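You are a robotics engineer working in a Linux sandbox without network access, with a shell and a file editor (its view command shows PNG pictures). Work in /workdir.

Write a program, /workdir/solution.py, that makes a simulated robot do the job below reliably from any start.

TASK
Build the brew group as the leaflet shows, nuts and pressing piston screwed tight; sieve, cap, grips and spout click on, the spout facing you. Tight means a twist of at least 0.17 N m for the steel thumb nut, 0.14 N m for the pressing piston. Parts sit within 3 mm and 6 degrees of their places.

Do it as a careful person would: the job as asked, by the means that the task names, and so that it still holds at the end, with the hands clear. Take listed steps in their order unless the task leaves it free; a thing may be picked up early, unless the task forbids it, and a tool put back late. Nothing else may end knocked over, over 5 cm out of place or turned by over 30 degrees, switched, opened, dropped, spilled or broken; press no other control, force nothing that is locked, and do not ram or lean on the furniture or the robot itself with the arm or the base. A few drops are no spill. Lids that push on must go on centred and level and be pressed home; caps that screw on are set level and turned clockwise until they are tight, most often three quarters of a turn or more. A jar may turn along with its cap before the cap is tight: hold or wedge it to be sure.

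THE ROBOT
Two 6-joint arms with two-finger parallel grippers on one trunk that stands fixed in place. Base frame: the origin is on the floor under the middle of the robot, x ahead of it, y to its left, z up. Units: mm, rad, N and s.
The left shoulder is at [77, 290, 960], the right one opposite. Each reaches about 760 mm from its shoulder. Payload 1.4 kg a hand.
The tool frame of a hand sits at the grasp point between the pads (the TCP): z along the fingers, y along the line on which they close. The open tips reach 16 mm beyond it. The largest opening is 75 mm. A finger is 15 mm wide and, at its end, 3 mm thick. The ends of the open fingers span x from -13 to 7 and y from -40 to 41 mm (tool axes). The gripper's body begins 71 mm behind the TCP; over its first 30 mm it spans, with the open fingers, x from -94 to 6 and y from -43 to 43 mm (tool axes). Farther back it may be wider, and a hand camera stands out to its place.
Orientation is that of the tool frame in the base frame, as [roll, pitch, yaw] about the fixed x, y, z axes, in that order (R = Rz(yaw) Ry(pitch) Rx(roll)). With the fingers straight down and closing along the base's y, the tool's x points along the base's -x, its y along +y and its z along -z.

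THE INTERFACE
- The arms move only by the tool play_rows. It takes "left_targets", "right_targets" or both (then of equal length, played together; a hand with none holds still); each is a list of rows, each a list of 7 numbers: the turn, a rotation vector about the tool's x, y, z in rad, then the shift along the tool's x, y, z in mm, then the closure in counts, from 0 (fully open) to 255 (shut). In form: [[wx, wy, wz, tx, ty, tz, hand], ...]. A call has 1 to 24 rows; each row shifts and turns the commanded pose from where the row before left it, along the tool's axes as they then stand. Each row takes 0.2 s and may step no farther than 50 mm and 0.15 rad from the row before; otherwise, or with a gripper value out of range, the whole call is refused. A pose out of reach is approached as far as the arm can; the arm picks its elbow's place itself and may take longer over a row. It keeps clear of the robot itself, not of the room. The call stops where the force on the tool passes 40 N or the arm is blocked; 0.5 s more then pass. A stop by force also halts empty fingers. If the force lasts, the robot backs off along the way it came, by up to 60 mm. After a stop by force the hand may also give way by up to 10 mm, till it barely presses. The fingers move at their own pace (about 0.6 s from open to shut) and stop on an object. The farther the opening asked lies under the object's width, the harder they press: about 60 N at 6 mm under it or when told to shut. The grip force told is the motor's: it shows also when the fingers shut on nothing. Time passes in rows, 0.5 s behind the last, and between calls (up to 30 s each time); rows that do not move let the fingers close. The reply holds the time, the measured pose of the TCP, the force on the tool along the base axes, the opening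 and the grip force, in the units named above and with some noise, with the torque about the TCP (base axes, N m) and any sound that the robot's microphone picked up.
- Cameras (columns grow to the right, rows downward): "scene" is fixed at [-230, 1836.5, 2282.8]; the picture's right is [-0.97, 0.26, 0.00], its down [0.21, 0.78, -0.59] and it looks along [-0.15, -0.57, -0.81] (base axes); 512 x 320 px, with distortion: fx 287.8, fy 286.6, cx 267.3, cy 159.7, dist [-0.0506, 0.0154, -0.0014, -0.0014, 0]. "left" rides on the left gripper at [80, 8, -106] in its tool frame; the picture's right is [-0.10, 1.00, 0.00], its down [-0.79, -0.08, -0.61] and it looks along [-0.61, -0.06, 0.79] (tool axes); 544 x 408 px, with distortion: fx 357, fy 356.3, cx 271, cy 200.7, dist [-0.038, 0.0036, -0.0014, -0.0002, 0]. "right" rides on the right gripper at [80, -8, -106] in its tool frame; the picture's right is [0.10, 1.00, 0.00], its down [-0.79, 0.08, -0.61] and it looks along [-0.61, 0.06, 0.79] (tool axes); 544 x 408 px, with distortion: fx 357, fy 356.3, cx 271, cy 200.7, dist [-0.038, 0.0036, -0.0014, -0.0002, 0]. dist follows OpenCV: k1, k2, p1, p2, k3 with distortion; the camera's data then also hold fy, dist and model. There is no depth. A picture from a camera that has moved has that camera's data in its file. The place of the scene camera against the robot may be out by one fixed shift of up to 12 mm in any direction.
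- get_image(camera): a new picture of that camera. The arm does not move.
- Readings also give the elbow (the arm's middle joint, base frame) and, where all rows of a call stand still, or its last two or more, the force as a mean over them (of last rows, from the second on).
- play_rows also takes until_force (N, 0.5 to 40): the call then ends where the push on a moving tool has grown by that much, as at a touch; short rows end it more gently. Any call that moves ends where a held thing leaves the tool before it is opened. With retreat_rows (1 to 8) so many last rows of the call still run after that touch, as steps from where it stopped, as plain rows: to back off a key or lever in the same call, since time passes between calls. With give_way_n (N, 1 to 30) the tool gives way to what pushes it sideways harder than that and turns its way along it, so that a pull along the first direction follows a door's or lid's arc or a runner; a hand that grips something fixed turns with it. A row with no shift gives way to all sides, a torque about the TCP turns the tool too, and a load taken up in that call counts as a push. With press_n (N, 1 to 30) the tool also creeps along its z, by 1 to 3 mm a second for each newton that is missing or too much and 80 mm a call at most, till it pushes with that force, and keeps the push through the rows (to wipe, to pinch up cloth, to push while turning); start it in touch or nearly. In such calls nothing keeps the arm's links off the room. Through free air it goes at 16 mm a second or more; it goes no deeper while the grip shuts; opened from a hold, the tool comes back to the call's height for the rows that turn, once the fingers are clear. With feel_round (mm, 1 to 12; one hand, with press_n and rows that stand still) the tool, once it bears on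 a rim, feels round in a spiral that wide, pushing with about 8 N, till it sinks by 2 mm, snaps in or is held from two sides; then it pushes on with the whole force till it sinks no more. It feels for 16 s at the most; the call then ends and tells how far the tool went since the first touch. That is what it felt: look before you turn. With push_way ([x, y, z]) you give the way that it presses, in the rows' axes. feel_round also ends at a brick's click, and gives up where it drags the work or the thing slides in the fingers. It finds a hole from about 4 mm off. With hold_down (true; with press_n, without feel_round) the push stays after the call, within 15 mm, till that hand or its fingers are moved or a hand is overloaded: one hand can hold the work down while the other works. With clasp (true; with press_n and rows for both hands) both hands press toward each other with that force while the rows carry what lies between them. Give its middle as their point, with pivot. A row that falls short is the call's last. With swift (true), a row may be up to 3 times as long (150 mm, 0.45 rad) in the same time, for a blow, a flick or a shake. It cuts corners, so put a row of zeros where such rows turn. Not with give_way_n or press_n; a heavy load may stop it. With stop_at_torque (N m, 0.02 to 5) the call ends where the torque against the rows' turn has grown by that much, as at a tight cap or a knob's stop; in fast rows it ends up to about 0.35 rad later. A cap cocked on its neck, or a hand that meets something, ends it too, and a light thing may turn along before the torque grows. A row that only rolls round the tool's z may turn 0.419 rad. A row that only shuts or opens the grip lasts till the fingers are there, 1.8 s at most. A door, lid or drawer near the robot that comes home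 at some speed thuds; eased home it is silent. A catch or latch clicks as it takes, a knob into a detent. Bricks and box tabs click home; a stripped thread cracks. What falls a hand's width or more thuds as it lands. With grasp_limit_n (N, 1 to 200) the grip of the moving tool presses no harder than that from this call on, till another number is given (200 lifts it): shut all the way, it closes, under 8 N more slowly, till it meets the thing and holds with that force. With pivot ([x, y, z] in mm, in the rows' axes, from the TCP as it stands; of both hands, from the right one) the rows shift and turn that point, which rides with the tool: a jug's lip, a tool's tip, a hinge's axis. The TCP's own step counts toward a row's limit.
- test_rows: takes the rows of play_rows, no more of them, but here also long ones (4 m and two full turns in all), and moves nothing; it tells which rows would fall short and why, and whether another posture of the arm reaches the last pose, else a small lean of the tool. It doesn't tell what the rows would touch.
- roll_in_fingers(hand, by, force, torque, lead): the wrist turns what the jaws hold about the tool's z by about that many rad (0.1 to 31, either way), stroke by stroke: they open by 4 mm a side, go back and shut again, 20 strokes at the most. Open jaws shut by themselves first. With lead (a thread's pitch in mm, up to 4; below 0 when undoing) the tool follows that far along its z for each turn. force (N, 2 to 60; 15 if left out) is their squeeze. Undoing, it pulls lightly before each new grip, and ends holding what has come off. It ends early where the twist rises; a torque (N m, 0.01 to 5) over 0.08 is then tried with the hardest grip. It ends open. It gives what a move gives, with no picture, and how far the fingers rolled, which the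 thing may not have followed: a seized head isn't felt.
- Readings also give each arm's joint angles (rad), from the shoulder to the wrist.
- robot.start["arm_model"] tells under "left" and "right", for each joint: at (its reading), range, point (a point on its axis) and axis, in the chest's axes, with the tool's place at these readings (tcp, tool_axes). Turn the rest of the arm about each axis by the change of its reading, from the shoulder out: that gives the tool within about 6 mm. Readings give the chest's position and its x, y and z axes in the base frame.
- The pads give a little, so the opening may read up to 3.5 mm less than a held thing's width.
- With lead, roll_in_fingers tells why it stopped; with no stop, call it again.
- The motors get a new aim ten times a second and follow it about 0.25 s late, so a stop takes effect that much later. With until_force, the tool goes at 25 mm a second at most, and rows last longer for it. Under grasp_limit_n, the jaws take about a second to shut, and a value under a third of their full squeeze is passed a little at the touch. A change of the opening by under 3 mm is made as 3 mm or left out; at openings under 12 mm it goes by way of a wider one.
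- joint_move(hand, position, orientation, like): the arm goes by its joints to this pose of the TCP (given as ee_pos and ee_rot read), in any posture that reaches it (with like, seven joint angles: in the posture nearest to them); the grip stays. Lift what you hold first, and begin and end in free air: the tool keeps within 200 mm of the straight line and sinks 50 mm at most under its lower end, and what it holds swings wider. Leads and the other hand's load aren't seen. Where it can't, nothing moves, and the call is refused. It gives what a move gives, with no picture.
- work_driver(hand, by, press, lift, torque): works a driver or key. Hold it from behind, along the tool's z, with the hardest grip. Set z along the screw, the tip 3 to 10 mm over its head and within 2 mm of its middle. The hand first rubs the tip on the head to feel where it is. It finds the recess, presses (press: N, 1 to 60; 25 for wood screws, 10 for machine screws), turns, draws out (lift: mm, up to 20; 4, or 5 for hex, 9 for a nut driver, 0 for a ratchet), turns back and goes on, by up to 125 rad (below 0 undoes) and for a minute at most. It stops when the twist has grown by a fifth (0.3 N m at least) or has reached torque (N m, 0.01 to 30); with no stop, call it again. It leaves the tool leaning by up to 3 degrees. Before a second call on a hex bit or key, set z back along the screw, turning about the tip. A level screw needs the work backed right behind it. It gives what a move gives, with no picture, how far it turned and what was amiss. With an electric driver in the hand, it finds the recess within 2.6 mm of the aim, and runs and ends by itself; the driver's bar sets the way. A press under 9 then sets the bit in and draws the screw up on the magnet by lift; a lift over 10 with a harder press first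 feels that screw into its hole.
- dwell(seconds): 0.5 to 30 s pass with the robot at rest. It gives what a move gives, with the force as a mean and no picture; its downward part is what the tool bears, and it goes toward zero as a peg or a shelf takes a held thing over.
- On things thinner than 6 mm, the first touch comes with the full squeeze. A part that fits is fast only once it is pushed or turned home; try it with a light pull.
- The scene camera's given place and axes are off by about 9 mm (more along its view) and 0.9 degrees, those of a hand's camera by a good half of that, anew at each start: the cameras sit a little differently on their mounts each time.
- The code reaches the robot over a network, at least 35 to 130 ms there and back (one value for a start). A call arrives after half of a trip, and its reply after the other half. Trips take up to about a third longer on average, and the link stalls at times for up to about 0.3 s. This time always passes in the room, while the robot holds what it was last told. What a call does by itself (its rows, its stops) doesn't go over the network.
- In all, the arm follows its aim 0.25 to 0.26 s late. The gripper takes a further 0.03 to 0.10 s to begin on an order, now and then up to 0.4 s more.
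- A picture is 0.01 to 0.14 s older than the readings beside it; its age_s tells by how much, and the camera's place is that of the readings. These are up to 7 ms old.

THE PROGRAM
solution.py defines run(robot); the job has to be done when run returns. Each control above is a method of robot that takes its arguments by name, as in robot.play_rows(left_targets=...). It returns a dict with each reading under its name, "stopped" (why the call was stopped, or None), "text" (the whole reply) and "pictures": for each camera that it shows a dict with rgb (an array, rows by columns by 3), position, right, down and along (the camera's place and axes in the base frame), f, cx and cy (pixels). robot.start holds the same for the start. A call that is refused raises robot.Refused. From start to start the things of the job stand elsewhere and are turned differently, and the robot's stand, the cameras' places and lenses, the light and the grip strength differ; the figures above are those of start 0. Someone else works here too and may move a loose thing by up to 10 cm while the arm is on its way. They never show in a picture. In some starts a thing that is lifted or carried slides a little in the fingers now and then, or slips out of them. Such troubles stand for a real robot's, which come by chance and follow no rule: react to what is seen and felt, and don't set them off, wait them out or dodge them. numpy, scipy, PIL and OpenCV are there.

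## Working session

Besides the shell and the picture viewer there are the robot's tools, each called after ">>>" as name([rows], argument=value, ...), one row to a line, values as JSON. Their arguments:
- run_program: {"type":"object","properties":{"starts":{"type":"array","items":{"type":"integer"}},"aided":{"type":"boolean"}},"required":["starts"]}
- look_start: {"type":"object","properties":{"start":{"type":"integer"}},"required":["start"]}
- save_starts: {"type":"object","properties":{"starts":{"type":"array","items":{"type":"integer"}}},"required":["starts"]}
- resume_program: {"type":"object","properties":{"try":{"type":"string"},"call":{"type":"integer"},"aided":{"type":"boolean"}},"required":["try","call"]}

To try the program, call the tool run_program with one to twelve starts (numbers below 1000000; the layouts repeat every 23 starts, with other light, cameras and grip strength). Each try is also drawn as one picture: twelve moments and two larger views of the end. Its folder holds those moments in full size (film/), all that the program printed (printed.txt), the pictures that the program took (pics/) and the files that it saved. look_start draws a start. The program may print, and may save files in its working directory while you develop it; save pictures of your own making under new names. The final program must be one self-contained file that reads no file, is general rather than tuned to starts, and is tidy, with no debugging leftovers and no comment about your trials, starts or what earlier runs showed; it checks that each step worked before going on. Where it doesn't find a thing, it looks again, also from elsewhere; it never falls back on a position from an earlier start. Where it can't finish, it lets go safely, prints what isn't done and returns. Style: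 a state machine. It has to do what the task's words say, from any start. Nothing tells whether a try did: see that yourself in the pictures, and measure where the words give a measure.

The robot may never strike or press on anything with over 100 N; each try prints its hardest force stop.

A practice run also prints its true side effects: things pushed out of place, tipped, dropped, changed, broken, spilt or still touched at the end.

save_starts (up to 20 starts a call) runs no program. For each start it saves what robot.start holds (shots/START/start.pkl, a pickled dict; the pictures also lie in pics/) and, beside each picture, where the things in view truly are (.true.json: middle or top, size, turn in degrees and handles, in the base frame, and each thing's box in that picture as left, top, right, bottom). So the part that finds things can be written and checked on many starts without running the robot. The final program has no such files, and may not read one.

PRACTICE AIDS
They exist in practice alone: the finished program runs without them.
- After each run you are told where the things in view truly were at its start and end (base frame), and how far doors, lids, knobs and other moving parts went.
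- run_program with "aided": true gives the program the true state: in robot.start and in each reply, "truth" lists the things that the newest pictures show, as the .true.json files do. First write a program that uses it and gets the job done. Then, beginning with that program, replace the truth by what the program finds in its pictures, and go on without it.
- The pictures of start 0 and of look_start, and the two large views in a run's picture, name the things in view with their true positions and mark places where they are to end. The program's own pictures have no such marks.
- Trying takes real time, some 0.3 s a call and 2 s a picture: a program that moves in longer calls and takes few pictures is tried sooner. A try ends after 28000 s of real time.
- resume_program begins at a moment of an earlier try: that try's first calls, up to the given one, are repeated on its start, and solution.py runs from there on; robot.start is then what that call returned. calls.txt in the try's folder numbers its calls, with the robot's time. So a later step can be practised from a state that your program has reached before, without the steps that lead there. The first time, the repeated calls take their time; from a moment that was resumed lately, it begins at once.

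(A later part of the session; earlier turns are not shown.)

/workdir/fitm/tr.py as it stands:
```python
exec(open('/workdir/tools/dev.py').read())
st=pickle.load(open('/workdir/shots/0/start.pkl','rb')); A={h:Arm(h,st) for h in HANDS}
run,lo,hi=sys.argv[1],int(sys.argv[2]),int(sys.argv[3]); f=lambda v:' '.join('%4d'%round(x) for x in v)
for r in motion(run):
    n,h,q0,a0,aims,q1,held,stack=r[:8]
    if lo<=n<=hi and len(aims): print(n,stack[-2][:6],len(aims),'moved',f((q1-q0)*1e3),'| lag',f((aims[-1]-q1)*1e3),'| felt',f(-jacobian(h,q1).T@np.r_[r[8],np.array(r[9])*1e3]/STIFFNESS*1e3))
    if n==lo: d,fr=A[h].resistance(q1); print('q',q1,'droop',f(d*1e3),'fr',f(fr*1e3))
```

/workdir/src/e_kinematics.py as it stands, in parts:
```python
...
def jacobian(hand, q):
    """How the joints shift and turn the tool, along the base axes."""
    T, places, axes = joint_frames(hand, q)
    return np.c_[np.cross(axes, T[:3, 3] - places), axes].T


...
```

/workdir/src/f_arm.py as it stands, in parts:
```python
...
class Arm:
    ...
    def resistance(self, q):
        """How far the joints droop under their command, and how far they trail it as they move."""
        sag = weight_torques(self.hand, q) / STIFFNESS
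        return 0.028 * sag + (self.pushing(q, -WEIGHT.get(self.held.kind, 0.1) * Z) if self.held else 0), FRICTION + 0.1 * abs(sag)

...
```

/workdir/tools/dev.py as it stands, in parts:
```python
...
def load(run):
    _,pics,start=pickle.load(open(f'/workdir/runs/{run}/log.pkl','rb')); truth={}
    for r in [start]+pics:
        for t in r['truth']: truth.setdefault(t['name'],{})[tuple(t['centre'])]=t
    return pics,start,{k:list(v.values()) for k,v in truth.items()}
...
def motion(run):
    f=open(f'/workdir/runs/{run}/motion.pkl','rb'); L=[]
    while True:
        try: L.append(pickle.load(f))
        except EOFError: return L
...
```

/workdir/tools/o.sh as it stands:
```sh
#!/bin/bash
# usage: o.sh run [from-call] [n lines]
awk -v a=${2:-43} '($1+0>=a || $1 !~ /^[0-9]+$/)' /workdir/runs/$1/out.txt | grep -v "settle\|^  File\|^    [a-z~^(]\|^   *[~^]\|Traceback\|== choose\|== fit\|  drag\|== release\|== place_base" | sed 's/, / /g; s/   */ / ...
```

```bash
cd /workdir; tools/o.sh 025_start5 70 400 | grep -v "found base\|== done\|== present\|== check\|== insert\| over \|tighten\|misfit pressing\|take\|plan" | sed 's/cpu [0-9]* wall/w/; s/ pics.*//; s/shift \[\[.*\]\]//; s/stroke lag \[[^]]*\]/stroke/' | cut -c1-180
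```

```text
 71 found grip 0.7 [306.0 20.0 753.0] yaw -5 lean 21 off [1.4 0.6 -0.2] true yaw -4.0 tilt 21
 81 shut 13.2 14 0.57 [0.89 -0.25 0.31 -0.4 -0.14 0.07]
 86 == clear_way side frame w 452
 147 == fetch side frame w 703
 152 shut 51.0 51.8 0.58 [-0.03 0.36 0.96 0.25 0.07 -0.01]
 158 scores [0.68 0.54] hand [-0.96 -0.16 0.49 -0.1 0.41 -0.05]  mine [58.1 -0.8 98.2] true [57.0 -1.0 99.0] tilt 0 z [786.0 892.0]
 165 peck [0.3 -1.9 0.8 -0.5 -0.6 -0.3]
 168 peck [0.67 0.03 0.79 -0.24 -0.81 -0.45]
 176 peck [-1.3 -1.5 0.5 -0.5 -0.4 0.1]
 177 stir [-0.4 -4.3 0.0 -0.8 -0.3 0.5]
 180 peck [0.08 -0.23 -0.44 0.0 -0.34 0.18]
 182 peck [0.0 -0.3 -1.1 0.0 -0.4 0.2]
 183 stir [-1.2 0.5 -6.8 0.2 -0.2 0.3]
 184 slid [-1.3 0.6 0.3 -0.2 0.1 0.1]
 188 misfit side frame 0.55 [0.96 -0.17 0.33 -0.02 -0.64 0.04] mine [56.6 -0.2 68.1] true [56.0 -0.9 69.0] tilt 0 z [756.0 862.0]
 188 == fetch side frame w 854
 195 shut 51.0 51.8 1.1 [-0.4 1.3 -0.5 0.4 0.2 0.2]
 201 scores [0.51 0.63 0.49] hand [1.4 1.1 1.3 0.7 0.1 0.6]  mine [-57.6 -1.3 99.2] true [-57.2 -2.0 100.0] tilt 1 z [787.0 893.0]
 204 peck [1.1 -0.0 -1.5 0.9 -0.4 0.1]
 205 stir [-0.5 -0.3 -5.6 0.9 -0.2 0.2]
 206 slid [-0.09 -0.11 -0.0 -0.29 -0.15 -0.29]
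 210 misfit side frame 0.51 [0.74 -0.13 -0.08 0.05 -0.7 -0.22] mine [-56.1 -0.2 67.7] true [-56.1 -0.1 69.0] tilt 0 z [756.0 862.0]
 210 == fetch head plate w 934
 215 found head plate 0.64 [542.0 -90.0 762.0] yaw 90 lean 0 off [0.9 0.1 -1.1] true yaw -90.0 tilt 0
 224 shut 55.0 57.5 0.82 [0.4 -0.42 -0.85 -0.81 -0.29 0.64]
 230 scores [0.73 0.62 0.39 0.58] hand [1.7 0.1 0.8 0.4 -0.2 -0.0]  mine [-2.6 0.9 153.7] true [-0.9 1.1 155.0] tilt 0 z [888.0 903.0]
 235 peck [0.99 0.53 0.47 -0.06 0.37 -0.38]
 240 peck [-0.62 -0.5 0.91 -0.55 0.5 -0.6]
 243 peck [0.85 0.8 0.84 -0.73 0.17 -0.38]
 244 stir [1.2 1.9 -7.9 -0.6 0.7 -0.3]
 245 slid [1.9 0.5 0.4 -0.6 -0.1 0.1]
 249 misfit head plate 0.66 [-0.8 -0.51 -0.81 0.13 0.09 0.35] mine [-0.8 -0.5 126.9] true [-0.1 -1.0 129.0] tilt 0 z [862.0 876.0]
 249 == fetch pressing piston w 1125
 253 found pressing piston 0.64 [424.0 -231.0 778.0] yaw -3 lean 0 off [1.5 -0.2 -0.2] true yaw 161.0 tilt 0
 262 shut 27.0 27.8 0.5 [1.3 -0.4 1.5 -0.5 0.7 0.1]
 268 scores [0.52 0.55 0.55 0.71 0.49] hand [0.9 -0.6 1.0 -0.2 -1.0 0.0]  mine [-1.8 -3.5 159.7] true [-2.2 -2.9 161.0] tilt 1 z [870.0 931.0]
 271 peck [0.5 -0.2 1.6 0.4 0.1 -0.2]
 276 peck [0.01 -0.9 -0.34 0.32 0.19 -0.22]
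 281 peck [0.4 0.49 -0.17 0.72 0.33 -0.28]
 282 stir [2.5 2.0 -12.0 1.9 -0.2 -0.3]
 283 run on 7 lag [5.9 17.5 -5.2 10.0 -8.3 -10.5] off [-0.7 0.3 1.4 0.1 -0.1 0.0] -0.0
 287 anew pressing piston 0.63 [-0.6 -0.2 -3.7 -0.4 0.4 -6.3]
 287 == screw pressing piston w 1318
 287 sweep 9.4 left 10 0.0
 291 stroke off [0.5 1.3 1.2 -0.7 0.4 -1.1] 27.5 0.21
 292 off [0.7 2.1 2.1] true yaw 23.0 tilt 1
 302 stroke off [2.6 0.8 0.1 -1.0 0.5 -1.2] 27.5 0.21
 303 off [0.8 1.7 0.6] true yaw -115.0 tilt 1
 313 stroke off [3.8 1.3 -0.5 -1.0 0.7 -1.2] 27.0 0.19
 314 off [1.2 1.7 0.3] true yaw 105.0 tilt 1
 319 stroke off [2.6 1.0 -0.4 -0.9 0.3 -0.3] 27.8 0.03
 320 off [2.0 1.5 0.5] true yaw -30.0 tilt 0
 321 stroke off [6.6 0.8 0.1 -0.8 1.1 -2.5] 27.5 0.36
 322 off [1.1 1.2 0.8] true yaw -118.0 tilt 0
 326 stroke off [7.0 0.8 0.7 -0.7 1.1 -1.4] 27.2 0.17
 327 off [1.1 1.1 1.1] true yaw -118.0 tilt 0
 331 stroke off [7.8 1.1 2.0 -0.9 1.6 -1.2] 27.5 0.15
 332 off [1.2 0.8 0.7] true yaw -118.0 tilt 0
 337 == screw pressing piston w 1561
 337 sweep 9.4 left 10 0.0
 342 stroke off [8.9 -4.8 -14.9 -0.9 1.6 -1.2] 0.0 0.2
 345 == screw pressing piston w 1590
 345 sweep 9.4 left 10 0.0
 350 stroke off [2.0 -0.9 4.3 -0.7 0.4 -1.9] 27.8 0.33
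 351 off [1.3 1.7 0.4] true yaw -118.0 tilt 1
 358 == screw pressing piston w 1631
 358 sweep 9.4 left 10 0.0
 362 stroke off [2.2 -0.5 2.8 -0.9 0.2 -2.3] 27.8 0.39
 363 off [0.8 1.8 0.1] true yaw -118.0 tilt 1
 370 == screw pressing piston w 1667
 370 sweep 9.4 left 10 0.0
 375 stroke off [8.1 -4.6 -14.8 -1.4 1.4 -0.9] 0.0 0.2
 378 == screw pressing piston w 1693
 378 sweep 9.4 left 10 0.0
 383 stroke off [6.3 -5.2 -14.8 -1.4 0.9 -1.1] 0.0 0.24
 386 == screw pressing piston w 1725
 386 sweep 9.4 left 10 0.0
 391 stroke off [8.8 -5.2 -14.9 -1.2 1.4 -0.9] 0.0 0.17
 394 == screw pressing piston w 1755
 394 sweep 9.4 left 10 0.0
 399 stroke off [6.9 -5.9 -14.7 -1.3 1.1 -1.0] 0.0 0.23
 402 == fetch plunger w 1784
 406 found plunger 0.77 [361.0 -63.0 763.0] yaw -17 lean 0 off [1.3 0.5 -0.0] true yaw 105.0 tilt 0
 415 shut 10.5 11.8 2.7 [-0.1 1.9 4.1 3.3 0.5 -0.5]
 421 scores [0.55 0.41 0.56 0.59 0.62 0.56] hand [-1.5 -1.8 0.4 -0.6 2.4 0.0]  mine [-0.2 -2.5 188.7] true [0.9 -2.0 188.0] tilt 4 z [913.0 943.0]
 424 scores [0.56 0.42 0.54 0.62 0.67 0.53] hand [0.05 0.52 0.2 0.9 -0.06 0.05]  mine [-1.5 -4.4 189.6] true [-0.2 -4.0 189.0] tilt 1 z [914.0 944.0]
 427 peck [0.0 0.8 -2.5 -0.1 0.1 0.2]
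 428 stir [-1.1 1.6 -9.5 0.0 0.4 0.2]
 429 slid [0.0 1.5 -1.4 -0.2 -0.0 -0.1]
 433 misfit plunger 0.49 [-0.3 -0.8 -0.6 -1.2 0.9 -0.0] mine [-0.4 -0.8 160.7] true [0.9 -1.1 160.0] tilt 0 z [885.0 915.0]
 433 == fetch cap w 1874
 438 found cap 0.62 [268.0 -74.0 750.0] yaw 41 lean 132 off [0.9 1.0 0.1] true yaw -167.0 tilt 131
 446 shut 22.5 23.9 1.5 [-0.5 -1.7 0.5 -0.3 0.8 0.5]
 451 == fetch cap w 1931
 455 found cap 0.64 [429.0 -231.0 760.0] yaw 16 lean 90 off [1.8 0.3 -0.1] true yaw -164.0 tilt 90
 462 shut 22.8 23.9 0.9 [0.6 0.2 1.3 -0.6 -1.4 0.4]
 467 == fetch cap w 1982
 472 found cap 0.71 [499.0 39.0 752.0] yaw -5 lean 0 off [1.2 1.1 -0.1] true yaw -167.0 tilt 0
 481 shut 23.0 23.9 5.1 [0.2 -5.6 1.2 -2.8 1.7 -0.4]
 487 scores [0.6 0.48 0.61 0.58 0.54 0.37 0.62] hand [-0.0 2.8 1.5 -0.1 -1.0 0.0]  mine [-2.5 -8.2 197.2] true [-2.5 -8.9 196.0] tilt 1 z [924.0 949.0]
 492 peck [-0.9 4.0 -0.0 -1.6 -0.9 -0.3]
 498 peck [-1.0 2.8 -0.2 -5.7 -1.7 -0.3]
 501 peck [-1.0 2.1 -0.9 -6.8 -2.0 -0.4]
 502 stir [-1.3 0.6 -4.8 -7.4 -1.5 -0.1]
 503 push 13.2 0 [-0.8 -0.6 1.3 -7.6 -1.7 -0.1]
 504 push 22 0 [-0.7 -0.6 0.9 -8.1 -1.8 -0.1]
 505 push 28.6 2 [-0.0 -0.4 0.4 -8.3 -2.0 -0.2]
 509 misfit cap 0.76 [0.35 0.82 0.77 0.6 0.13 0.01] mine [0.2 0.2 178.3] true [1.0 -0.1 178.0] tilt 0 z [906.0 930.0]
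 509 == fetch spout w 2143
 513 found spout 0.7 [309.0 -179.0 757.0] yaw 64 lean 0 off [1.5 -0.1 0.2] true yaw 64.0 tilt 0
 521 shut 15.0 15.8 1.3 [-0.6 -1.2 0.0 0.2 0.4 0.5]
 526 == fetch spout w 2198
 531 found spout 0.64 [513.0 49.0 749.0] yaw 140 lean 0 off [1.0 1.3 0.4] true yaw 139.0 tilt 0
 540 shut 15.0 15.8 4.1 [2.7 1.7 3.3 0.4 0.3 0.2]
 546 scores [0.45 0.36 0.5 0.66 0.6 0.0 0.67 0.66] hand [-0.1 -0.8 0.3 -0.3 -0.3 -1.9]  mine [-1.8 -19.0 208.3] true [-1.0 -20.0 208.0] tilt 1 z [938.0 958.0]
 549 scores [0.46 0.39 0.52 0.68 0.62 0.0 0.67 0.67] hand [0.2 0.02 0.07 0.04 -0.39 -0.28]  mine [0.8 -18.1 207.7] true [1.0 -19.1 208.0] tilt 1 z [938.0 958.0]
 555 ! left 1247.1 None ['heard: snap']
 557 peck [-2.9 -4.5 -0.1 1.6 -0.4 -0.3]
 565 peck [-2.6 -5.3 -0.5 7.2 -3.4 -0.3]
 573 peck [-1.6 -4.9 0.1 0.8 -0.1 -0.4]
 574 stir [-2.1 -4.5 -0.0 1.0 -0.6 -0.1]
 582 peck [-2.8 -7.7 0.1 -1.1 0.6 0.1]
 590 peck [-3.1 -9.7 0.2 -1.1 0.6 -0.3]
 598 peck [-3.8 -7.3 -0.3 3.3 -1.1 -0.2]
 599 stir [-4.1 -7.0 -0.3 3.5 -1.6 0.0]
 604 scores [0.54 0.34 0.32 0.7 0.62 0.0 0.75 0.76] hand [-0.01 0.04 0.14 0.36 -0.01 -0.22]  mine [0.7 -14.3 210.8] true [1.2 -15.1 211.0] tilt 0 z [941.0 96
 612 peck [-3.5 -7.9 0.4 -0.4 0.3 0.1]
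 620 peck [-0.8 -3.3 0.2 3.4 -1.5 -0.1]
 624 peck [-0.2 -1.3 -4.1 5.9 -2.7 -0.1]
 625 push 13.2 0 [0.4 -1.3 0.9 6.1 -2.9 -0.2]
 626 push 22 0 [0.3 -1.1 0.5 6.6 -3.2 -0.2]
 627 push 28.6 2 [0.2 0.2 0.7 7.3 -3.9 0.2]
 631 misfit spout 0.76 [-0.1 0.2 1.6 4.1 -1.7 -4.5] mine [-1.0 -12.7 191.5] true [-0.7 -13.0 192.0] tilt 6 z [920.0 943.0]
 635 misfit spout 0.76 [0.2 0.2 1.4 4.2 -4.0 -4.2] mine [-1.0 -12.7 191.2] true [-0.7 -13.0 192.0] tilt 6 z [920.0 943.0]
 635 == regrip spout w 2543
 642 shut 14.5 15.8 4.4 [-3.6 -2.4 2.1 -0.7 1.5 0.2]
 643 push 13.2 0 [-1.3 -0.4 0.6 4.4 -5.1 -4.1]
 644 push 22 0 [-0.5 -0.4 0.2 4.8 -5.6 -4.1]
 645 push 28.6 2 [0.4 -0.5 0.2 5.4 -6.0 -4.3]
 649 anew spout 0.49 [-0.0 0.3 -1.0 -3.5 0.9 -12.2]
 649 misfit spout 0.48 [0.1 0.4 -0.8 -6.0 -2.7 -7.0] mine [-1.3 -10.8 191.1] true [-4.6 -11.8 192.0] tilt 6 z [920.0 943.0]
 653 anew spout 0.78 [0.2 -0.5 0.3 -2.5 -2.6 -26.5]
 653 misfit spout 0.78 [0.4 0.0 1.4 3.1 -5.5 -24.1] mine [-5.1 -11.5 191.1] true [-4.6 -11.8 192.0] tilt 6 z [920.0 943.0]
 653 == regrip spout w 2611
 659 shut 14.8 15.8 0.62 [-1.0 -0.2 1.4 -0.3 4.4 0.3]
 660 push 13.2 0 [0.2 0.2 0.6 3.3 -6.1 -23.8]
 661 push 22 0 [0.2 -0.2 0.6 3.8 -6.3 -23.8]
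 662 push 28.6 2 [0.7 0.1 0.3 4.3 -6.4 -23.8]
 666 anew spout 0.57 [0.0 -2.3 0.4 -9.6 -0.6 -8.9]
 666 misfit spout 0.57 [0.5 -1.6 0.9 -7.4 -1.0 -8.1] mine [-0.8 -12.6 193.0] true [-3.6 -10.8 192.0] tilt 0 z [923.0 942.0]
 670 anew spout 0.74 [-0.3 -0.7 0.1 -3.7 1.5 -8.2]
 670 misfit spout 0.74 [0.1 0.2 1.1 0.5 1.7 -25.9] mine [-4.5 -11.2 191.7] true [-3.6 -10.8 192.0] tilt 0 z [923.0 942.0]
 670 == regrip spout w 2673
 677 shut 15.0 15.8 5.2 [-5.4 0.0 0.9 0.0 1.8 -0.0]
```

```bash
cd /workdir; grep -c " shut " runs/0{19,2}*/out.txt | awk -F: '{s+=$2} END {print "shuts", s}'; grep -B2 "slipped from" runs/0{1,2}*/out.txt | grep -v "^--" | grep -v "ring" | cut -c1-150 | head -40
```

```text
shuts 94
runs/021_start16/out.txt- 224   shut 36.4 39 0.88 [1.3, -1.4, 3.1, 0.3, 0.1, 0.1]
runs/023_start16/out.txt- 310    ! left 581.1 stopped in row 6 (left hand): the held thing left the tool; the commanded pose is now the measured one [
runs/023_start16/out.txt- 367    ! left 693.2 stopped in row 6 (left hand): the held thing left the tool; the commanded pose is now the measured one [
runs/025_start10/out.txt- 158      settle 1.6 2.0 [1] [0.0, 3.7, 0.0, 5.8, -0.9, 0.0]
runs/025_start10/out.txt- 159    ! left 397.7 stopped in row 4 (left hand): the held thing left the tool; the commanded pose is now the measured one [
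runs/025_start10/out.txt:Trouble: the ejector piston slipped from the fingers.
runs/025_start16/out.txt- 218   shut 37.8 39 2.3 [-1.0, -1.0, 3.4, 0.2, 0.4, 0.4]
runs/025_start16/out.txt- 219    ! left 522.8 stopped in row 5 (left hand): the held thing left the tool; the commanded pose is now the measured one [
runs/025_start16/out.txt- 300   shut 37.4 39 1.3 [0.98, 0.04, 0.83, 0.14, 0.05, 0.1]
runs/025_start16/out.txt- 301    ! left 692.5 stopped in row 5 (left hand): the held thing left the tool; the commanded pose is now the measured one [
runs/025_start4/out.txt- 271   shut 37.5 39 0.59 [1.4, 1.0, 2.1, -0.2, 0.6, -0.3]
runs/025_start4/out.txt- 272    ! left 664.4 stopped in row 5 (left hand): the held thing left the tool; the commanded pose is now the measured one ['
runs/025_start4/out.txt- 292   shut 37.5 39 0.54 [0.32, 0.55, -0.14, 0.33, 0.17, -0.08]
runs/025_start4/out.txt- 293    ! left 710.2 stopped in row 4 (left hand): the held thing left the tool; the commanded pose is now the measured one ['
runs/025_start4/out.txt- 314   shut 37.8 39 1.3 [0.4, -1.4, -0.1, 0.1, -0.0, 0.0]
runs/025_start4/out.txt- 315    ! left 757.6 stopped in row 4 (left hand): the held thing left the tool; the commanded pose is now the measured one ['
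```

```bash
cd /workdir; python3 fitm/tr.py 025_start5 288 345 | grep -v tighte | cut -c1-120; grep "misfit pressing" runs/025_start5/out.txt | head -8 | cut -c1-200 | sed 's/, / /g'; grep " ! " runs/025_start5/out.txt | cut -c1-200
```

```text
288 follow 22 moved -1503 -848 1134   17  394 1205 | lag  -11   -2   -7   10   12   17 | felt    0    3    6   24    2  
q [-0.49  0.15  1.63  1.39 -0.01  0.21] droop    0    2    2    0    0    0 fr    5   17   14   10    9   11
289 follow 15 moved  -15 1192 -599  -75   68 1302 | lag   -7   20  -26    6   11   11 | felt   -1   -2  -10  -66  -10   
290 follow 6 moved   -2   17   69  -80    0    7 | lag   -6   21    5   -4   11    5 | felt   -1    4    1  -20   -2    
291 screw 12 moved -221   36  -53    9   16 -2124 | lag   -4  -24    8    3    0  -31 | felt   -1    1   10   75   -1   
302 screw 24 moved  -34  -64   94  -51   26 -282 | lag   -6  -14   -2    7   -5  -31 | felt   -1    7   11   47  -11    
313 screw 24 moved  -34  -62   91  -51   32 -276 | lag   -8  -15    2    1   -7  -29 | felt   -2    1    5   30   -5    
318 screw 24 moved  -42  -62   95  -48   17 -375 | lag   -8    4    8    2  -15  -62 | felt    2   21   21   37   -4    
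319 screw 1 moved   -1   -1   -1    6   -1  -49 | lag   -7  -12   -3    4    0  -13 | felt   -1    5    8   34   -1   -2
321 screw 24 moved    6    6   -3    7   12   33 | lag  -13  -17    0   -2  -12  -46 | felt   -8   -2    6   57  -20  -1
325 screw 24 moved  -34  -55   96  -43   22 -364 | lag  -17    0    7   -4  -22  -78 | felt   -8    9   13   47  -20  -1
326 screw 1 moved   -4   -1    0    5    2  -51 | lag  -13  -15   -5    0  -10  -27 | felt  -13   -2    3   36  -40  -10
330 screw 24 moved  -36  -44   87  -33   35 -351 | lag  -16   -4    5   -4  -33  -81 | felt  -11    9    9   21  -35  -1
331 screw 1 moved   -4   -2    2    2    0  -56 | lag  -11  -18   -8    3  -19  -25 | felt   -7    0    7   53  -27   -2
335 let_go 1 moved   -1    0    0    0    0    0 | lag    1   -3   -2    0    0    0 | felt    0    4   10   50   -6    
336 follow 6 moved    4  -26  -46   75   -1   -4 | lag    1  -13  -31    9    2   -7 | felt    4  -10   -8   -7   20   -
338 follow 18 moved  172  -79  105  -25   -9 1719 | lag    8   -5  -11   -1   -4   12 | felt    0    2   12   78    9  -
339 follow 6 moved    4    2   39  -32   -5    7 | lag    4   51   22  -59   22    5 | felt   -7   53   38  -11   30   -
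340 correc 1 moved   -2    0    0    0    0   -3 | lag    2   54   17  -53   24  -12 | felt   -4   52   35  -27   39   -
341 correc 1 moved   -1   -2    1   -3    0   -7 | lag    1   56   16  -50   25   -9 | felt   -7   53   42   23   28  -1
342 screw 12 moved -222   28  -42   11   47 -2115 | lag   -5   16   12  -52  -19  -31 | felt    0   31   25   10  -31   
343 let_go 1 moved    0   -2    0    3    3   -6 | lag    0   -1   -2   -3   -3    6 | felt    3   11   15   42   -3    
344 follow 6 moved    6  -19  -58   79    4    0 | lag    6  -14  -23    6   -4  -11 | felt    0   -4   -2   13    3    
 287   misfit pressing piston 0.63 [0.7 0.0 5.1 0.5 0.0 0.5] mine [0.2 -0.5 137.5] true [1.0 -0.1 139.0] tilt 0 z [849.0 909.0]
 292   misfit pressing piston 0.41 [0.0 0.4 7.1 0.3 0.1 -0.2] mine [-0.3 0.1 139.5] true [1.0 -0.1 138.0] tilt 1 z [848.0 908.0]
 303   misfit pressing piston 0.42 [0.5 0.0 4.6 0.3 -0.4 -0.2] mine [-0.1 -0.2 137.1] true [1.0 -0.1 137.0] tilt 1 z [847.0 908.0]
 314   misfit pressing piston 0.43 [0.4 0.3 4.2 0.7 -0.7 -0.2] mine [-0.4 -0.1 136.8] true [1.0 -0.1 137.0] tilt 1 z [846.0 907.0]
 320   misfit pressing piston 0.44 [0.1 -0.4 3.2 -0.7 -0.1 -0.1] mine [-0.3 -0.1 136.0] true [0.9 -1.1 136.0] tilt 0 z [845.0 906.0]
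 322   misfit pressing piston 0.4 [0.3 0.2 2.5 0.6 -0.5 -0.4] mine [-0.3 -0.1 135.3] true [1.0 -0.1 135.0] tilt 0 z [845.0 906.0]
 327   misfit pressing piston 0.39 [0.2 0.2 2.7 0.4 -0.4 -0.4] mine [-0.3 0.0 135.5] true [1.0 -0.1 135.0] tilt 0 z [845.0 906.0]
 332   misfit pressing piston 0.35 [0.3 0.4 2.2 0.6 -0.3 -0.5] mine [-0.2 0.1 135.1] true [1.0 -0.1 135.0] tilt 0 z [845.0 905.0]
 555    ! left 1247.1 None ['heard: snap']
```

```bash
cd /workdir; grep "misfit pressing" runs/025_start5/out.txt | tail -n +9 | head -5| cut -c1-200 | sed 's/, / /g';  python3 fitm/tr.py 025_start5 475 481 | cut -c1-130; python3 fitm/tr.py 025_start5 550 566 | cut -c1-130; awk '$1>=475 && $1<=481 || $1>=550 && $1<=558' runs/025_start5/out.txt | sed 's/, / /g' | cut -c1-150
```

```text
 337   misfit pressing piston 0.56 [0.0 -0.0 2.9 0.3 -1.0 -0.4] mine [-0.8 -0.1 135.8] true [1.0 -0.1 135.0] tilt 0 z [845.0 905.0]
 345   misfit pressing piston 0.67 [-0.2 0.1 3.8 0.1 -1.5 -0.3] mine [-1.2 0.2 136.7] true [1.0 -0.1 135.0] tilt 0 z [845.0 905.0]
 351   misfit pressing piston 0.42 [-0.7 -0.0 2.9 -0.0 0.0 -0.2] mine [-1.0 0.1 135.9] true [1.0 -0.1 136.0] tilt 1 z [845.0 906.0]
 358   misfit pressing piston 0.57 [-0.1 -0.1 3.0 0.2 -1.0 -0.2] mine [-0.9 -0.2 135.9] true [0.0 0.0 135.0] tilt 0 z [845.0 905.0]
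 363   misfit pressing piston 0.42 [-0.6 0.3 2.5 0.5 0.1 -0.0] mine [-0.8 0.0 135.6] true [1.0 -0.1 136.0] tilt 1 z [845.0 906.0]
476 follow 5 moved   -1   37   29  -89    0    7 | lag    8   58  -60   26   17    4 | felt    2    8    2  -22   17    9
477 follow 7 moved    0   29   24  -40    0   -9 | lag    7   52  -67   26   17   -9 | felt    6  -10  -19 -128   16   20
478 settle 6 moved   -4  -24   55  -37   10    2 | lag    4   50  -57   15   -2   -2 | felt    2    1   -7  -66    5   12
479 settle 4 moved   -1  -21   40  -38    3    0 | lag    1   17  -41    6    7    0 | felt  -12   22   22   90  -14  -17
480 settle 6 moved    0  -22   43  -32   17    0 | lag    0   44  -45    3   -6    0 | felt   -4   13    1  -46    1    9
481 grip 1 moved    0    0    0  -10   -1    0 | lag    0   44  -45   12   -5    0 | felt    0    0   -6  -56   -1   12
550 correc 1 moved   -1    1    0   -4    8    0 | lag    1   40  -41    5   22    0 | felt   -3   -2   -9  -63  -12   11
q [-0.45  0.44  1.37  1.31 -0.    0.53] droop    0    3    2    0    0    0 fr    5   20   14    9    9   11
551 correc 1 moved    2    6    0    0    5    0 | lag    7   34  -41   11   16    0 | felt   -3   -7  -11  -50  -14    6
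552 settle 4 moved   -2   -2   22  -14    4    0 | lag    2   -1  -24  -17   -4    0 | felt   -1    3    7   40   -9   -1
553 correc 1 moved    3    2  -23    5   -4    0 | lag    6   30  -41   20   -8    0 | felt    1   -2   -7  -39    1    4
554 settle 4 moved   -3   -1   15  -21    1    0 | lag    3   -2  -17   -1   -3    0 | felt   -2    1    7   51   -7   -6
555 settle 4 moved   -2   -2   16  -14    6    0 | lag    2   -2  -18   -1   -2    0 | felt   -3    1    6   42  -11   -4
556 settle 6 moved    0  -50   18  -18    3    0 | lag    0    0  -20    1   -2    0 | felt    0    3   12   77    1   -5
557 advanc 7 moved    0   14   24   -6    0    0 | lag    0   27  -26    6    0    0 | felt    1   12    9    0    2    2
558 settle 6 moved   -2  -45   15  -24    0    0 | lag    2    0  -17   -8   -4    0 | felt    0    5    8   39   -2    2
559 settle 4 moved    0   -2   23  -27    2    0 | lag    0   -1  -25    4   -2    0 | felt    0    5   15   86    2   -8
560 settle 4 moved    0    0   16  -12    0    0 | lag    0   -3  -19   -6   -3    0 | felt    1    1    5   32    0   -4
561 settle 6 moved    1  -39   23  -18    0    0 | lag   -1    0  -25   -3   -3    0 | felt    1   -4    4   54    1   -5
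562 settle 4 moved    0   -3   25  -29   -2    2 | lag    0   -1  -27    2   -4   -2 | felt   -4   -1    6   44  -17   -2
563 settle 4 moved    1   -2   13   -3    0    0 | lag   -1   -2  -16  -19   -3    0 | felt    0    5   10   45   -1   -7
564 settle 6 moved   -1  -39   19  -30    2    0 | lag    1   -2  -21   -1   -7    0 | felt   -1    3   11   69   -5   -4
565 advanc 7 moved   -1   12   19   -3   -1    0 | lag    1   24  -21    3    1    0 | felt   -2   13   12   21    1   -6
566 correc 1 moved    5  152 -211  183  -12   -2 | lag    8   39  -56   43   -6    2 | felt   -2   -2  -10  -63  -12    6
 475   take cap left 0.73 [0.1 -0.6 -1.0]
 477      settle 3.2 3.5 [1] [0.0 5.8 0.0 -8.2 13.4 0.0]
 478      settle 4.9 1.1 [1] [0.0 1.0 0.0 -18.2 12.4 0.0]
 479      settle 4.4 1.5 [1] [0.0 2.1 0.0 -15.7 13.0 0.0]
 480      settle 5.1 0.93 [1] [0.0 2.6 0.0 -22.7 -4.6 0.0]
 481   shut 23.0 23.9 5.1 [0.2 -5.6 1.2 -2.8 1.7 -0.4]
 550      settle 5.3 7.3 [1] [0.0 19.2 0.0 -17.3 13.7 0.0]
 551      settle 4.6 5.2 [1] [0.0 13.3 0.0 -17.2 4.4 0.0]
 552      settle 6.6 0.58 [1] [0.0 -2.1 0.0 -24.9 1.0 0.0]
 553      settle 2.2 5.0 [1] [0.0 14.3 0.0 -8.5 0.1 0.0]
 554      settle 1.1 1.5 [1] [0.0 3.9 0.0 -2.1 5.1 0.0]
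 555    ! left 1247.1 None ['heard: snap']
 555      settle 0.99 -2.0 [1] [0.0 -6.8 0.0 -3.2 2.6 0.0]
 556      settle 0.93 9.0 [1] [0.0 27.1 0.0 -3.4 -1.0 0.0]
 556   over 0.93 [0.0 0.0] [-0.3 -0.1 9.0 3.1 -1.2 -0.3]
 557   peck [-2.9 -4.5 -0.1 1.6 -0.4 -0.3]
 557      settle 5.0 -0.11 [1] [0.0 -2.4 0.0 -18.7 -2.3 0.0]
 558      settle 2.5 9.6 [1] [0.0 28.9 0.0 -9.2 1.2 0.0]
```

```bash
cd /workdir; ls runs/025_start5/pics | sed -n '100,200p' | grep png | tr '\n' ' '; cat tools/v.py
```

```text
245_left.png 246_right.png 248_right.png 251_left.png 255_right.png 265_right.png 267_left.png 286_left.png 288_right.png 290_right.png 292_right.png 295_right.png 306_right.png 308_left.png 327_left.png 328_right.png 333_left.png 345_left.png 356_left.png 362_left.png 365_left.png 370_left.png 375_left.png 380_left.png 389_left.png 395_left.png 402_left.png 408_left.png 415_left.png 423_left.png 432_left.png 440_left.png 448_left.png 450_left.png 453_left.png 455_left.png 466_left.png 468_right.png 470_left.png 471_right.png 479_left.png 480_right.png 483_right.png 486_left.png 490_right.png 501_right.png 503_right.png 506_right.png 518_right.png 521_left.png 524_left.png import sys,cv2,numpy as np
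"""v.py run:call ... -> pics/a.png (overlays, two per row)"""
ims=[]
for a in sys.argv[1:]:
    if ':' in a: run,a=a.split(':')
    im=cv2.imread('/workdir/runs/%s/v%04d.jpg'%(run,int(a))); ims+=[im[:,k:k+420] for k in range(0,im.shape[1],420)]
c=4 if len(ims)>3 else len(ims)
while len(ims)%c: ims.append(ims[0]*0)
cv2.imwrite('/workdir/pics/a.png',cv2.resize(np.vstack([np.hstack(ims[i:i+c]) for i in range(0,len(ims),c)]),None,fx=0.85,fy=0.85,interpolation=cv2.INTER_AREA))
```

```bash
cd /workdir; cat > fitm/sync.py <<'E'
exec(open('/workdir/tools/dev.py').read())
st=pickle.load(open('/workdir/shots/0/start.pkl','rb')); A={h:Arm(h,st) for h in HANDS}
run,hand=sys.argv[1:3]; out=[]
for r in motion(run):
    n,h,q0,a0,aims,q1,held,stack=r[:8]
    if h==hand and 'travel' in stack and stack[-2]=='follow':
        q=q0
        for aim in aims:
            d,f=A[h].resistance(aim); q=q.clip(aim+d-f,aim+d+f)
        e=jacobian(h,q1)@(q1-q); out.append('%d:%s'%(n,','.join('%d'%round(x) for x in e*[1,1,1,1e3,1e3,1e3])))
print('  '.join(out))
E
python3 fitm/sync.py 025_start5 left; echo; python3 fitm/sync.py 025_start12 right
```

```text
43:-1,1,-1,-3,2,3  45:0,-1,-1,2,6,0  47:2,0,2,-2,-4,-6  49:0,0,0,-2,-3,2  51:0,0,3,-4,-2,2  53:0,0,-1,2,3,1  68:-1,-2,1,-8,-5,0  70:0,1,-1,-1,0,0  72:0,0,-3,0,-1,-12  73:0,-1,-3,-2,0,-4  87:1,-1,0,-7,-12,-4  89:-1,1,0,-2,5,-5  98:0,2,0,-6,-2,1  100:0,2,-1,1,-2,1  107:-3,-2,0,-12,7,1  110:-1,-1,0,-4,6,-7  140:0,0,-2,0,-1,6  146:-2,0,-2,-7,4,-1  148:-2,0,-1,-1,-2,1  154:-5,2,-6,5,15,-1  190:-4,2,2,2,-2,3  197:-2,1,-1,-6,3,3  214:0,2,1,5,-6,11  216:-3,-1,0,-1,0,2  229:-1,2,-1,2,-7,4  254:-2,-1,-1,-4,-1,-5  267:-2,1,0,0,-6,5  289:1,0,-1,-4,-8,1  338:-5,0,0,-5,1,-4  346:-4,0,-2,-1,3,-4  359:-4,0,-1,1,-1,-3  371:-5,0,0,-4,1,-3  379:-5,0,0,-4,1,-6  387:-5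,1,-2,-3,6,-4  395:-5,0,-1,-2,3,0  403:-6,1,1,-7,1,2  405:-5,1,-1,-1,5,2  407:-5,-1,3,-11,3,-2  417:-5,-1,-1,-4,1,-1  437:-8,0,2,-7,6,12  439:-5,2,-1,-6,7,-2  440:-5,-1,-2,-10,2,1  471:-4,-4,2,-13,-6,-9  473:-7,0,0,-8,8,-7  474:-3,-2,8,-13,-9,-3  483:-6,1,-1,-4,7,-1  514:-5,0,-2,-9,7,-2  530:-6,-3,0,-12,1,-1  532:-4,0,2,-9,-3,8  542:-6,0,0,-6,1,0  632:-6,1,0,-6,2,2  637:-4,1,-1,-9,2,4  650:-6,1,-2,-3,3,4  654:-5,1,-1,-11,3,-2  667:-5,1,-3,-2,6,1  672:-5,1,-2,-10,4,2

58:0,0,-1,9,3,-4  60:0,-1,-1,-14,1,15  62:1,1,3,1,-4,4  64:-1,1,-3,5,7,4  66:-2,-2,2,-3,1,3  68:-1,-1,-1,-2,4,-9  69:0,0,-1,2,2,2  75:-2,0,1,1,2,13  76:1,-1,2,4,-3,-1  85:0,0,-2,0,3,8  89:-1,2,-1,5,0,-12  91:-2,0,-2,0,5,9  93:0,0,-1,-4,0,-1  113:1,0,2,3,-5,-2  120:1,0,1,4,-1,1  122:1,-1,0,0,2,-1  129:1,0,1,3,-4,0  131:0,2,1,5,-6,5  138:1,-1,1,3,-1,-3  140:1,2,1,2,0,6  146:1,0,0,0,-4,-1  148:1,1,0,-1,-4,-15  154:1,-1,1,3,0,2  156:0,0,0,-1,-1,-14  162:-2,1,1,8,8,-1  164:1,0,1,-1,3,3  175:0,-3,1,-9,4,-2  202:2,0,0,1,1,11  214:2,-1,1,-5,-10,-3  226:2,1,2,-1,-8,11  228:-1,0,2,-1,0,8  231:6,-3,2,-11,-21,8  239:-6,-3,-3,-15,23,-15  240:-2,0,-1,1,5,-17  272:-2,-2,-3,-1,2,-2  274:0,-1,-2,-4,5,3  277:0,-2,2,-7,-1,-4  285:0,2,1,5,3,1  305:-1,-2,-1,0,4,-26  306:0,0,1,3,-1,-2  370:-1,-1,-3,-6,5,-7  434:-3,-1,-4,-6,7,-5  461:0,0,-3,-2,6,-3  472:0,-1,-3,-4,7,-3  486:1,-1,-3,-5,4,-6  495:-1,0,0,-3,2,1  497:3,-2,1,-2,-14,1  499:0,0,0,-1,2,-5  505:1,1,2,12,-8,-16  506:-1,1,0,4,2,7  578:2,1,1,-4,9,5  591:1,0,1,-7,4,1
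```

```bash
cd /workdir; cat > fitm/tq.py <<'E'
exec(open('/workdir/tools/dev.py').read())
run,lo,hi=sys.argv[1],int(sys.argv[2]),int(sys.argv[3])
for r in motion(run):
    n,h,q0,a0,aims,q1,held,stack=r[:8]
    if lo<=n<=hi and len(aims):
        J=jacobian(h,q1); t=-J.T@np.r_[r[8],np.array(r[9])*1e3]/STIFFNESS*1e3
        print(n,stack[-2],'mv6 %d'%((q1-q0)[5]*1e3),'lag',((aims[-1]-q1)*1e3).round().astype(int),'felt',t.round().astype(int),'F',r[8],'T',r[9],'w',r[10])
E
python3 fitm/tq.py 025_start5 313 336;python3 fitm/tq.py 025_start12 436 492
```

```text
313 screw mv6 -275 lag [ -8 -15   2   1  -7 -29] felt [-2  1  5 30 -5  2] F [1.3, -0.2, 0.0] T [-0.05, 0.01, 0.04] w 27.0
315 tighten mv6 458 lag [  5  21 -23  14 -10  13] felt [ -2  -1  -7 -43 -13   7] F [-1.3, 1.6, -0.1] T [0.0, -0.05, -0.08] w 26.5
316 tighten mv6 -24 lag [  1  -1  -2   1   0 -20] felt [ -5   1   3  16 -16  -3] F [1.1, 0.5, 0.1] T [-0.01, 0.0, 0.08] w 26.5
317 tighten mv6 -26 lag [ -3  -3  -1  -2   2 -18] felt [ 1  7 10 32 -6 -2] F [1.3, -1.2, 1.5] T [0.09, 0.0, 0.05] w 26.5
318 screw mv6 -374 lag [ -8   4   8   2 -15 -62] felt [ 2 21 21 37 -4  4] F [1.5, -1.4, 4.9] T [-0.05, 0.07, 0.03] w 27.8
319 screw mv6 -48 lag [ -7 -12  -3   4   0 -13] felt [-1  5  8 34 -1 -2] F [1.4, -0.7, 1.0] T [-0.04, 0.05, 0.08] w 27.8
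321 screw mv6 32 lag [-13 -17   0  -2 -12 -46] felt [ -8  -2   6  57 -20 -10] F [2.6, 0.0, -0.9] T [-0.03, -0.02, 0.21] w 27.5
323 tighten mv6 426 lag [  6  26 -24  12 -10  29] felt [  2  -5 -12 -53   3  14] F [-2.3, 1.5, -1.1] T [-0.06, -0.07, -0.2] w 26.8
324 tighten mv6 -30 lag [ -1  -2  -2   1   0 -14] felt [-1  3  5 22 -9 -1] F [0.9, -0.4, 0.6] T [0.04, -0.03, 0.04] w 26.8
325 screw mv6 -364 lag [-17   0   7  -4 -22 -78] felt [ -8   9  13  47 -20 -13] F [2.4, -0.1, 1.9] T [-0.08, 0.03, 0.24] w 27.8
326 screw mv6 -50 lag [-13 -15  -5   0 -10 -27] felt [-13  -2   3  36 -40 -10] F [2.6, 1.4, -0.8] T [-0.02, -0.01, 0.21] w 27.2
328 tighten mv6 433 lag [  6  31 -34  21  -9  41] felt [ -4   0  -7 -51 -23  26] F [-1.1, 2.6, 0.2] T [-0.06, -0.03, -0.25] w 26.5
329 tighten mv6 -28 lag [  0  -1  -2   2   1 -16] felt [ -4  -1   3  31 -14   2] F [1.6, 0.0, -0.4] T [0.02, 0.02, 0.04] w 26.5
330 screw mv6 -350 lag [-16  -4   5  -4 -33 -81] felt [-11   9   9  21 -35 -11] F [2.0, 1.2, 1.9] T [-0.08, 0.02, 0.2] w 27.8
331 screw mv6 -55 lag [-11 -18  -8   3 -19 -25] felt [ -7   0   7  53 -27  -2] F [2.6, -0.1, -0.3] T [0.04, -0.02, 0.13] w 27.5
333 tighten mv6 436 lag [  6  29 -32  20  -9  39] felt [  1  -1  -9 -64  -8  23] F [-2.1, 1.9, 0.2] T [-0.02, -0.04, -0.27] w 26.8
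334 tighten mv6 -27 lag [  0  -2  -2   1  -1 -16] felt [ -4   3   8  49 -21   1] F [2.2, -0.3, 0.3] T [0.03, -0.04, 0.07] w 26.8
335 let_go mv6 0 lag [ 1 -3 -2  0  0  0] felt [ 0  4 10 50 -6  7] F [2.1, -1.1, 0.8] T [0.03, 0.03, -0.01] w 26.8
336 follow mv6 -3 lag [  1 -13 -31   9   2  -7] felt [  4 -10  -8  -7  20  -5] F [-1.0, -0.4, -2.3] T [-0.01, 0.0, 0.0] w 39.8
436 settle mv6 -2 lag [ -5  -2  -3  -6 -11   2] felt [ 1  3  8 47  3 -7] F [1.5, 1.4, 0.4] T [0.01, 0.04, -0.01] w 36.6
437 settle mv6 0 lag [ -2  -4  -2 -13 -15   0] felt [3 1 1 5 6 1] F [0.6, 0.0, 0.2] T [-0.01, 0.04, -0.03] w 36.6
438 screw mv6 -2144 lag [ -9 -19  -4   9  13 -35] felt [ 3  4  9 60  5 -5] F [2.0, 0.9, 0.3] T [0.1, -0.04, 0.12] w 22.7
440 tighten mv6 448 lag [  0  26 -29  21   7  26] felt [ -1  -7 -14 -92   6  -4] F [-2.4, -2.2, -0.5] T [-0.15, 0.04, -0.04] w 23.8
441 tighten mv6 -17 lag [ -3  -4   3  -2   0 -30] felt [ 10  16  14  53  10 -13] F [2.4, -0.4, 2.4] T [0.27, -0.04, 0.12] w 23.8
442 tighten mv6 -17 lag [ -4  -4  -2  -2  -2 -29] felt [  8  14  13  53 -12  -9] F [2.0, -0.2, 2.0] T [0.4, 0.06, 0.11] w 23.8
443 tighten mv6 -17 lag [ -3  -4  -2  -2  -3 -30] felt [  8   7   3   2  -5 -22] F [0.8, -2.0, 0.8] T [0.41, 0.07, 0.17] w 23.8
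444 tighten mv6 -16 lag [ -4  -4  -2  -1  -1 -30] felt [ 12  11  11  46   6 -11] F [2.5, -0.7, 1.6] T [0.31, 0.07, 0.1] w 23.8
445 tighten mv6 -14 lag [ -3  -3  -4  -1  -4 -33] felt [  9   4   1   3   6 -22] F [0.8, -2.2, 0.2] T [0.38, 0.0, 0.15] w 23.8
446 tighten mv6 -15 lag [ -4  -4   0  -3  -1 -31] felt [  5  12  11  45  -9 -14] F [1.4, -0.3, 1.6] T [0.36, -0.03, 0.15] w 23.8
447 tighten mv6 -11 lag [ -4  -3  -4   0  -3 -35] felt [ 10   7   2 -10   5 -20] F [0.6, -2.4, 1.1] T [0.34, 0.03, 0.12] w 23.8
448 tighten mv6 -14 lag [ -5  -4  -2  -2  -1 -33] felt [  3   6   2   4 -16 -20] F [0.0, -1.4, 0.6] T [0.41, 0.01, 0.17] w 23.8
449 screw mv6 -332 lag [-14 -25 -12   8   7 -26] felt [ -8 -11  -1  45 -13  -8] F [0.4, 2.1, -2.4] T [0.03, -0.02, 0.16] w 24.2
451 tighten mv6 443 lag [  1  18 -21   5  -2  40] felt [ 1 14  8 -9  5 24] F [-0.2, 0.4, 2.9] T [-0.18, -0.07, -0.23] w 22.7
452 tighten mv6 -39 lag [-4 -3  0 -5  0 -7] felt [ 9 21 18 50 -8  8] F [2.3, 0.4, 3.5] T [0.22, 0.09, -0.05] w 22.6
453 screw mv6 -357 lag [-14 -17  15   4  -7 -70] felt [ 1 20 19 55 -9 -7] F [1.8, 1.2, 3.5] T [0.03, -0.03, 0.15] w 23.0
454 screw mv6 -59 lag [-12 -30  -5   4   8 -12] felt [ -5   6  11  60 -21   3] F [1.2, 2.5, 0.8] T [-0.01, 0.02, 0.09] w 22.9
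456 screw mv6 -3 lag [-25 -23  -2 -40 -41  -9] felt [  0  -3  -4 -19   4  -4] F [-0.5, -0.7, -0.4] T [0.01, 0.0, 0.0] w 0.0
458 let_go mv6 0 lag [ 0 -4 -2  0  0  0] felt [-1  0  4 33 -6  8] F [0.7, 1.2, -0.2] T [0.02, 0.0, -0.02] w 0.0
459 follow mv6 5 lag [ -4 -25 -24  13   4   8] felt [ 3 -9 -5  9 21  5] F [0.5, -0.1, -1.9] T [-0.03, -0.03, -0.06] w 36.0
461 follow mv6 2169 lag [  7 -31  12 -10 -13  12] felt [ -2  -2  11 109  -6 -16] F [2.8, 3.6, -0.9] T [0.01, 0.03, -0.01] w 36.0
462 follow mv6 0 lag [  6  19  19 -14 -13   5] felt [ 0  3  1 -5  2  2] F [-0.1, -0.1, 0.6] T [-0.01, 0.01, -0.02] w 36.0
463 screw mv6 -2157 lag [ -1 -28  -2  12   9 -26] felt [  2 -16  -2  63  24  -7] F [2.0, 1.2, -3.6] T [0.04, -0.08, 0.13] w 22.7
465 tighten mv6 470 lag [11 11 -3 62 24 13] felt [  3 -11  -8 -17  19  -1] F [-0.1, -0.8, -1.9] T [-0.06, -0.03, -0.04] w 0.0
466 tighten mv6 -36 lag [  0  -4   0   4   1 -11] felt [  1  -2  -4 -17   7  -6] F [-0.4, -0.8, -0.4] T [0.01, -0.04, 0.03] w 0.0
467 screw mv6 -437 lag [-27 -11  17 -55 -62 -22] felt [  0   4  -1 -29  -5  -2] F [-0.9, -0.9, 0.9] T [0.02, -0.01, -0.03] w 0.0
469 let_go mv6 0 lag [ 0 -4 -2  0  0  0] felt [ 0 -2  1 18  6  1] F [0.5, 0.5, -0.6] T [-0.02, -0.03, 0.01] w 0.0
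470 follow mv6 6 lag [ -4 -29 -19  11   2   7] felt [ 5 -9 -5 11 21  4] F [0.7, -0.3, -1.9] T [0.01, -0.01, -0.05] w 36.0
472 follow mv6 2152 lag [  8 -29   8  -9 -13  11] felt [  5   0   9  71  14 -10] F [2.6, 1.8, -0.2] T [0.0, 0.02, -0.04] w 36.0
473 follow mv6 0 lag [  7  22  11  -9 -13   5] felt [  1   4  -2 -38   6   5] F [-0.7, -1.2, 1.1] T [-0.03, 0.04, 0.0] w 36.0
474 screw mv6 -2157 lag [ -2 -37  12   3  10 -26] felt [ 1 -8  4 78 11 -5] F [2.4, 1.8, -2.1] T [0.06, -0.03, 0.15] w 22.7
476 tighten mv6 466 lag [ 9 13 -4 63 20 17] felt [ 4 -3  2 31 16  3] F [1.4, 0.5, -0.7] T [-0.04, -0.01, -0.03] w 0.0
477 tighten mv6 -35 lag [  0  -3  -2   7  -1 -12] felt [-1 -1 -1 -2  1 -9] F [0.0, -0.1, -0.1] T [-0.01, 0.0, 0.09] w 0.0
478 screw mv6 -423 lag [ -2 -16  23   3  -9 -32] felt [  5  22  26 101   0   2] F [3.6, 2.2, 3.6] T [0.0, -0.02, 0.13] w 22.7
479 screw mv6 -12 lag [ -2 -32   5   4   8 -21] felt [ -3   4  10  64 -13  -4] F [1.7, 2.1, 0.3] T [0.03, 0.03, 0.16] w 22.7
481 screw mv6 12 lag [-27 -37  12 -64 -48 -33] felt [-2 -3 -2 -6 -6  2] F [-0.4, 0.1, -0.5] T [0.01, 0.03, -0.02] w 0.0
483 let_go mv6 0 lag [-1 -3 -2  0  0  0] felt [ 4  1  2  7 11  0] F [0.7, -0.2, 0.2] T [-0.02, 0.0, 0.0] w 0.0
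484 follow mv6 4 lag [ -3 -27 -20  13   2   8] felt [ 3 -8 -4  2 20  2] F [0.4, -0.4, -1.5] T [-0.03, -0.02, -0.04] w 36.0
486 follow mv6 2140 lag [  8 -31  11 -10  -9  14] felt [-2 -2  8 75 -9 -9] F [1.8, 2.6, -0.6] T [0.02, 0.04, -0.03] w 36.0
487 follow mv6 2 lag [  7  20  11 -10   8  11] felt [-2  8  7 19  0 -2] F [0.2, 0.9, 1.4] T [-0.02, 0.0, -0.01] w 36.0
488 screw mv6 -2159 lag [ -5 -39   8  -2   4 -23] felt [  4 -14  -4  40  23 -10] F [1.5, 0.1, -3.1] T [0.12, -0.05, 0.11] w 24.2
490 tighten mv6 441 lag [  6  10 -20  19   0  45] felt [  0  -1 -11 -89  -6  21] F [-3.0, -2.3, 0.4] T [0.01, -0.03, -0.29] w 23.0
491 tighten mv6 -7 lag [ -1  -4   0   1  -2 -40] felt [ -1   3   3  14 -15 -27] F [0.6, -0.1, 0.3] T [0.18, 0.1, 0.28] w 23.0
492 let_go mv6 2 lag [ 0 -4 -2  0 -2 -2] felt [ 4  5  6 30 -6 10] F [1.0, 0.4, 0.6] T [0.14, 0.04, -0.08] w 23.0
```

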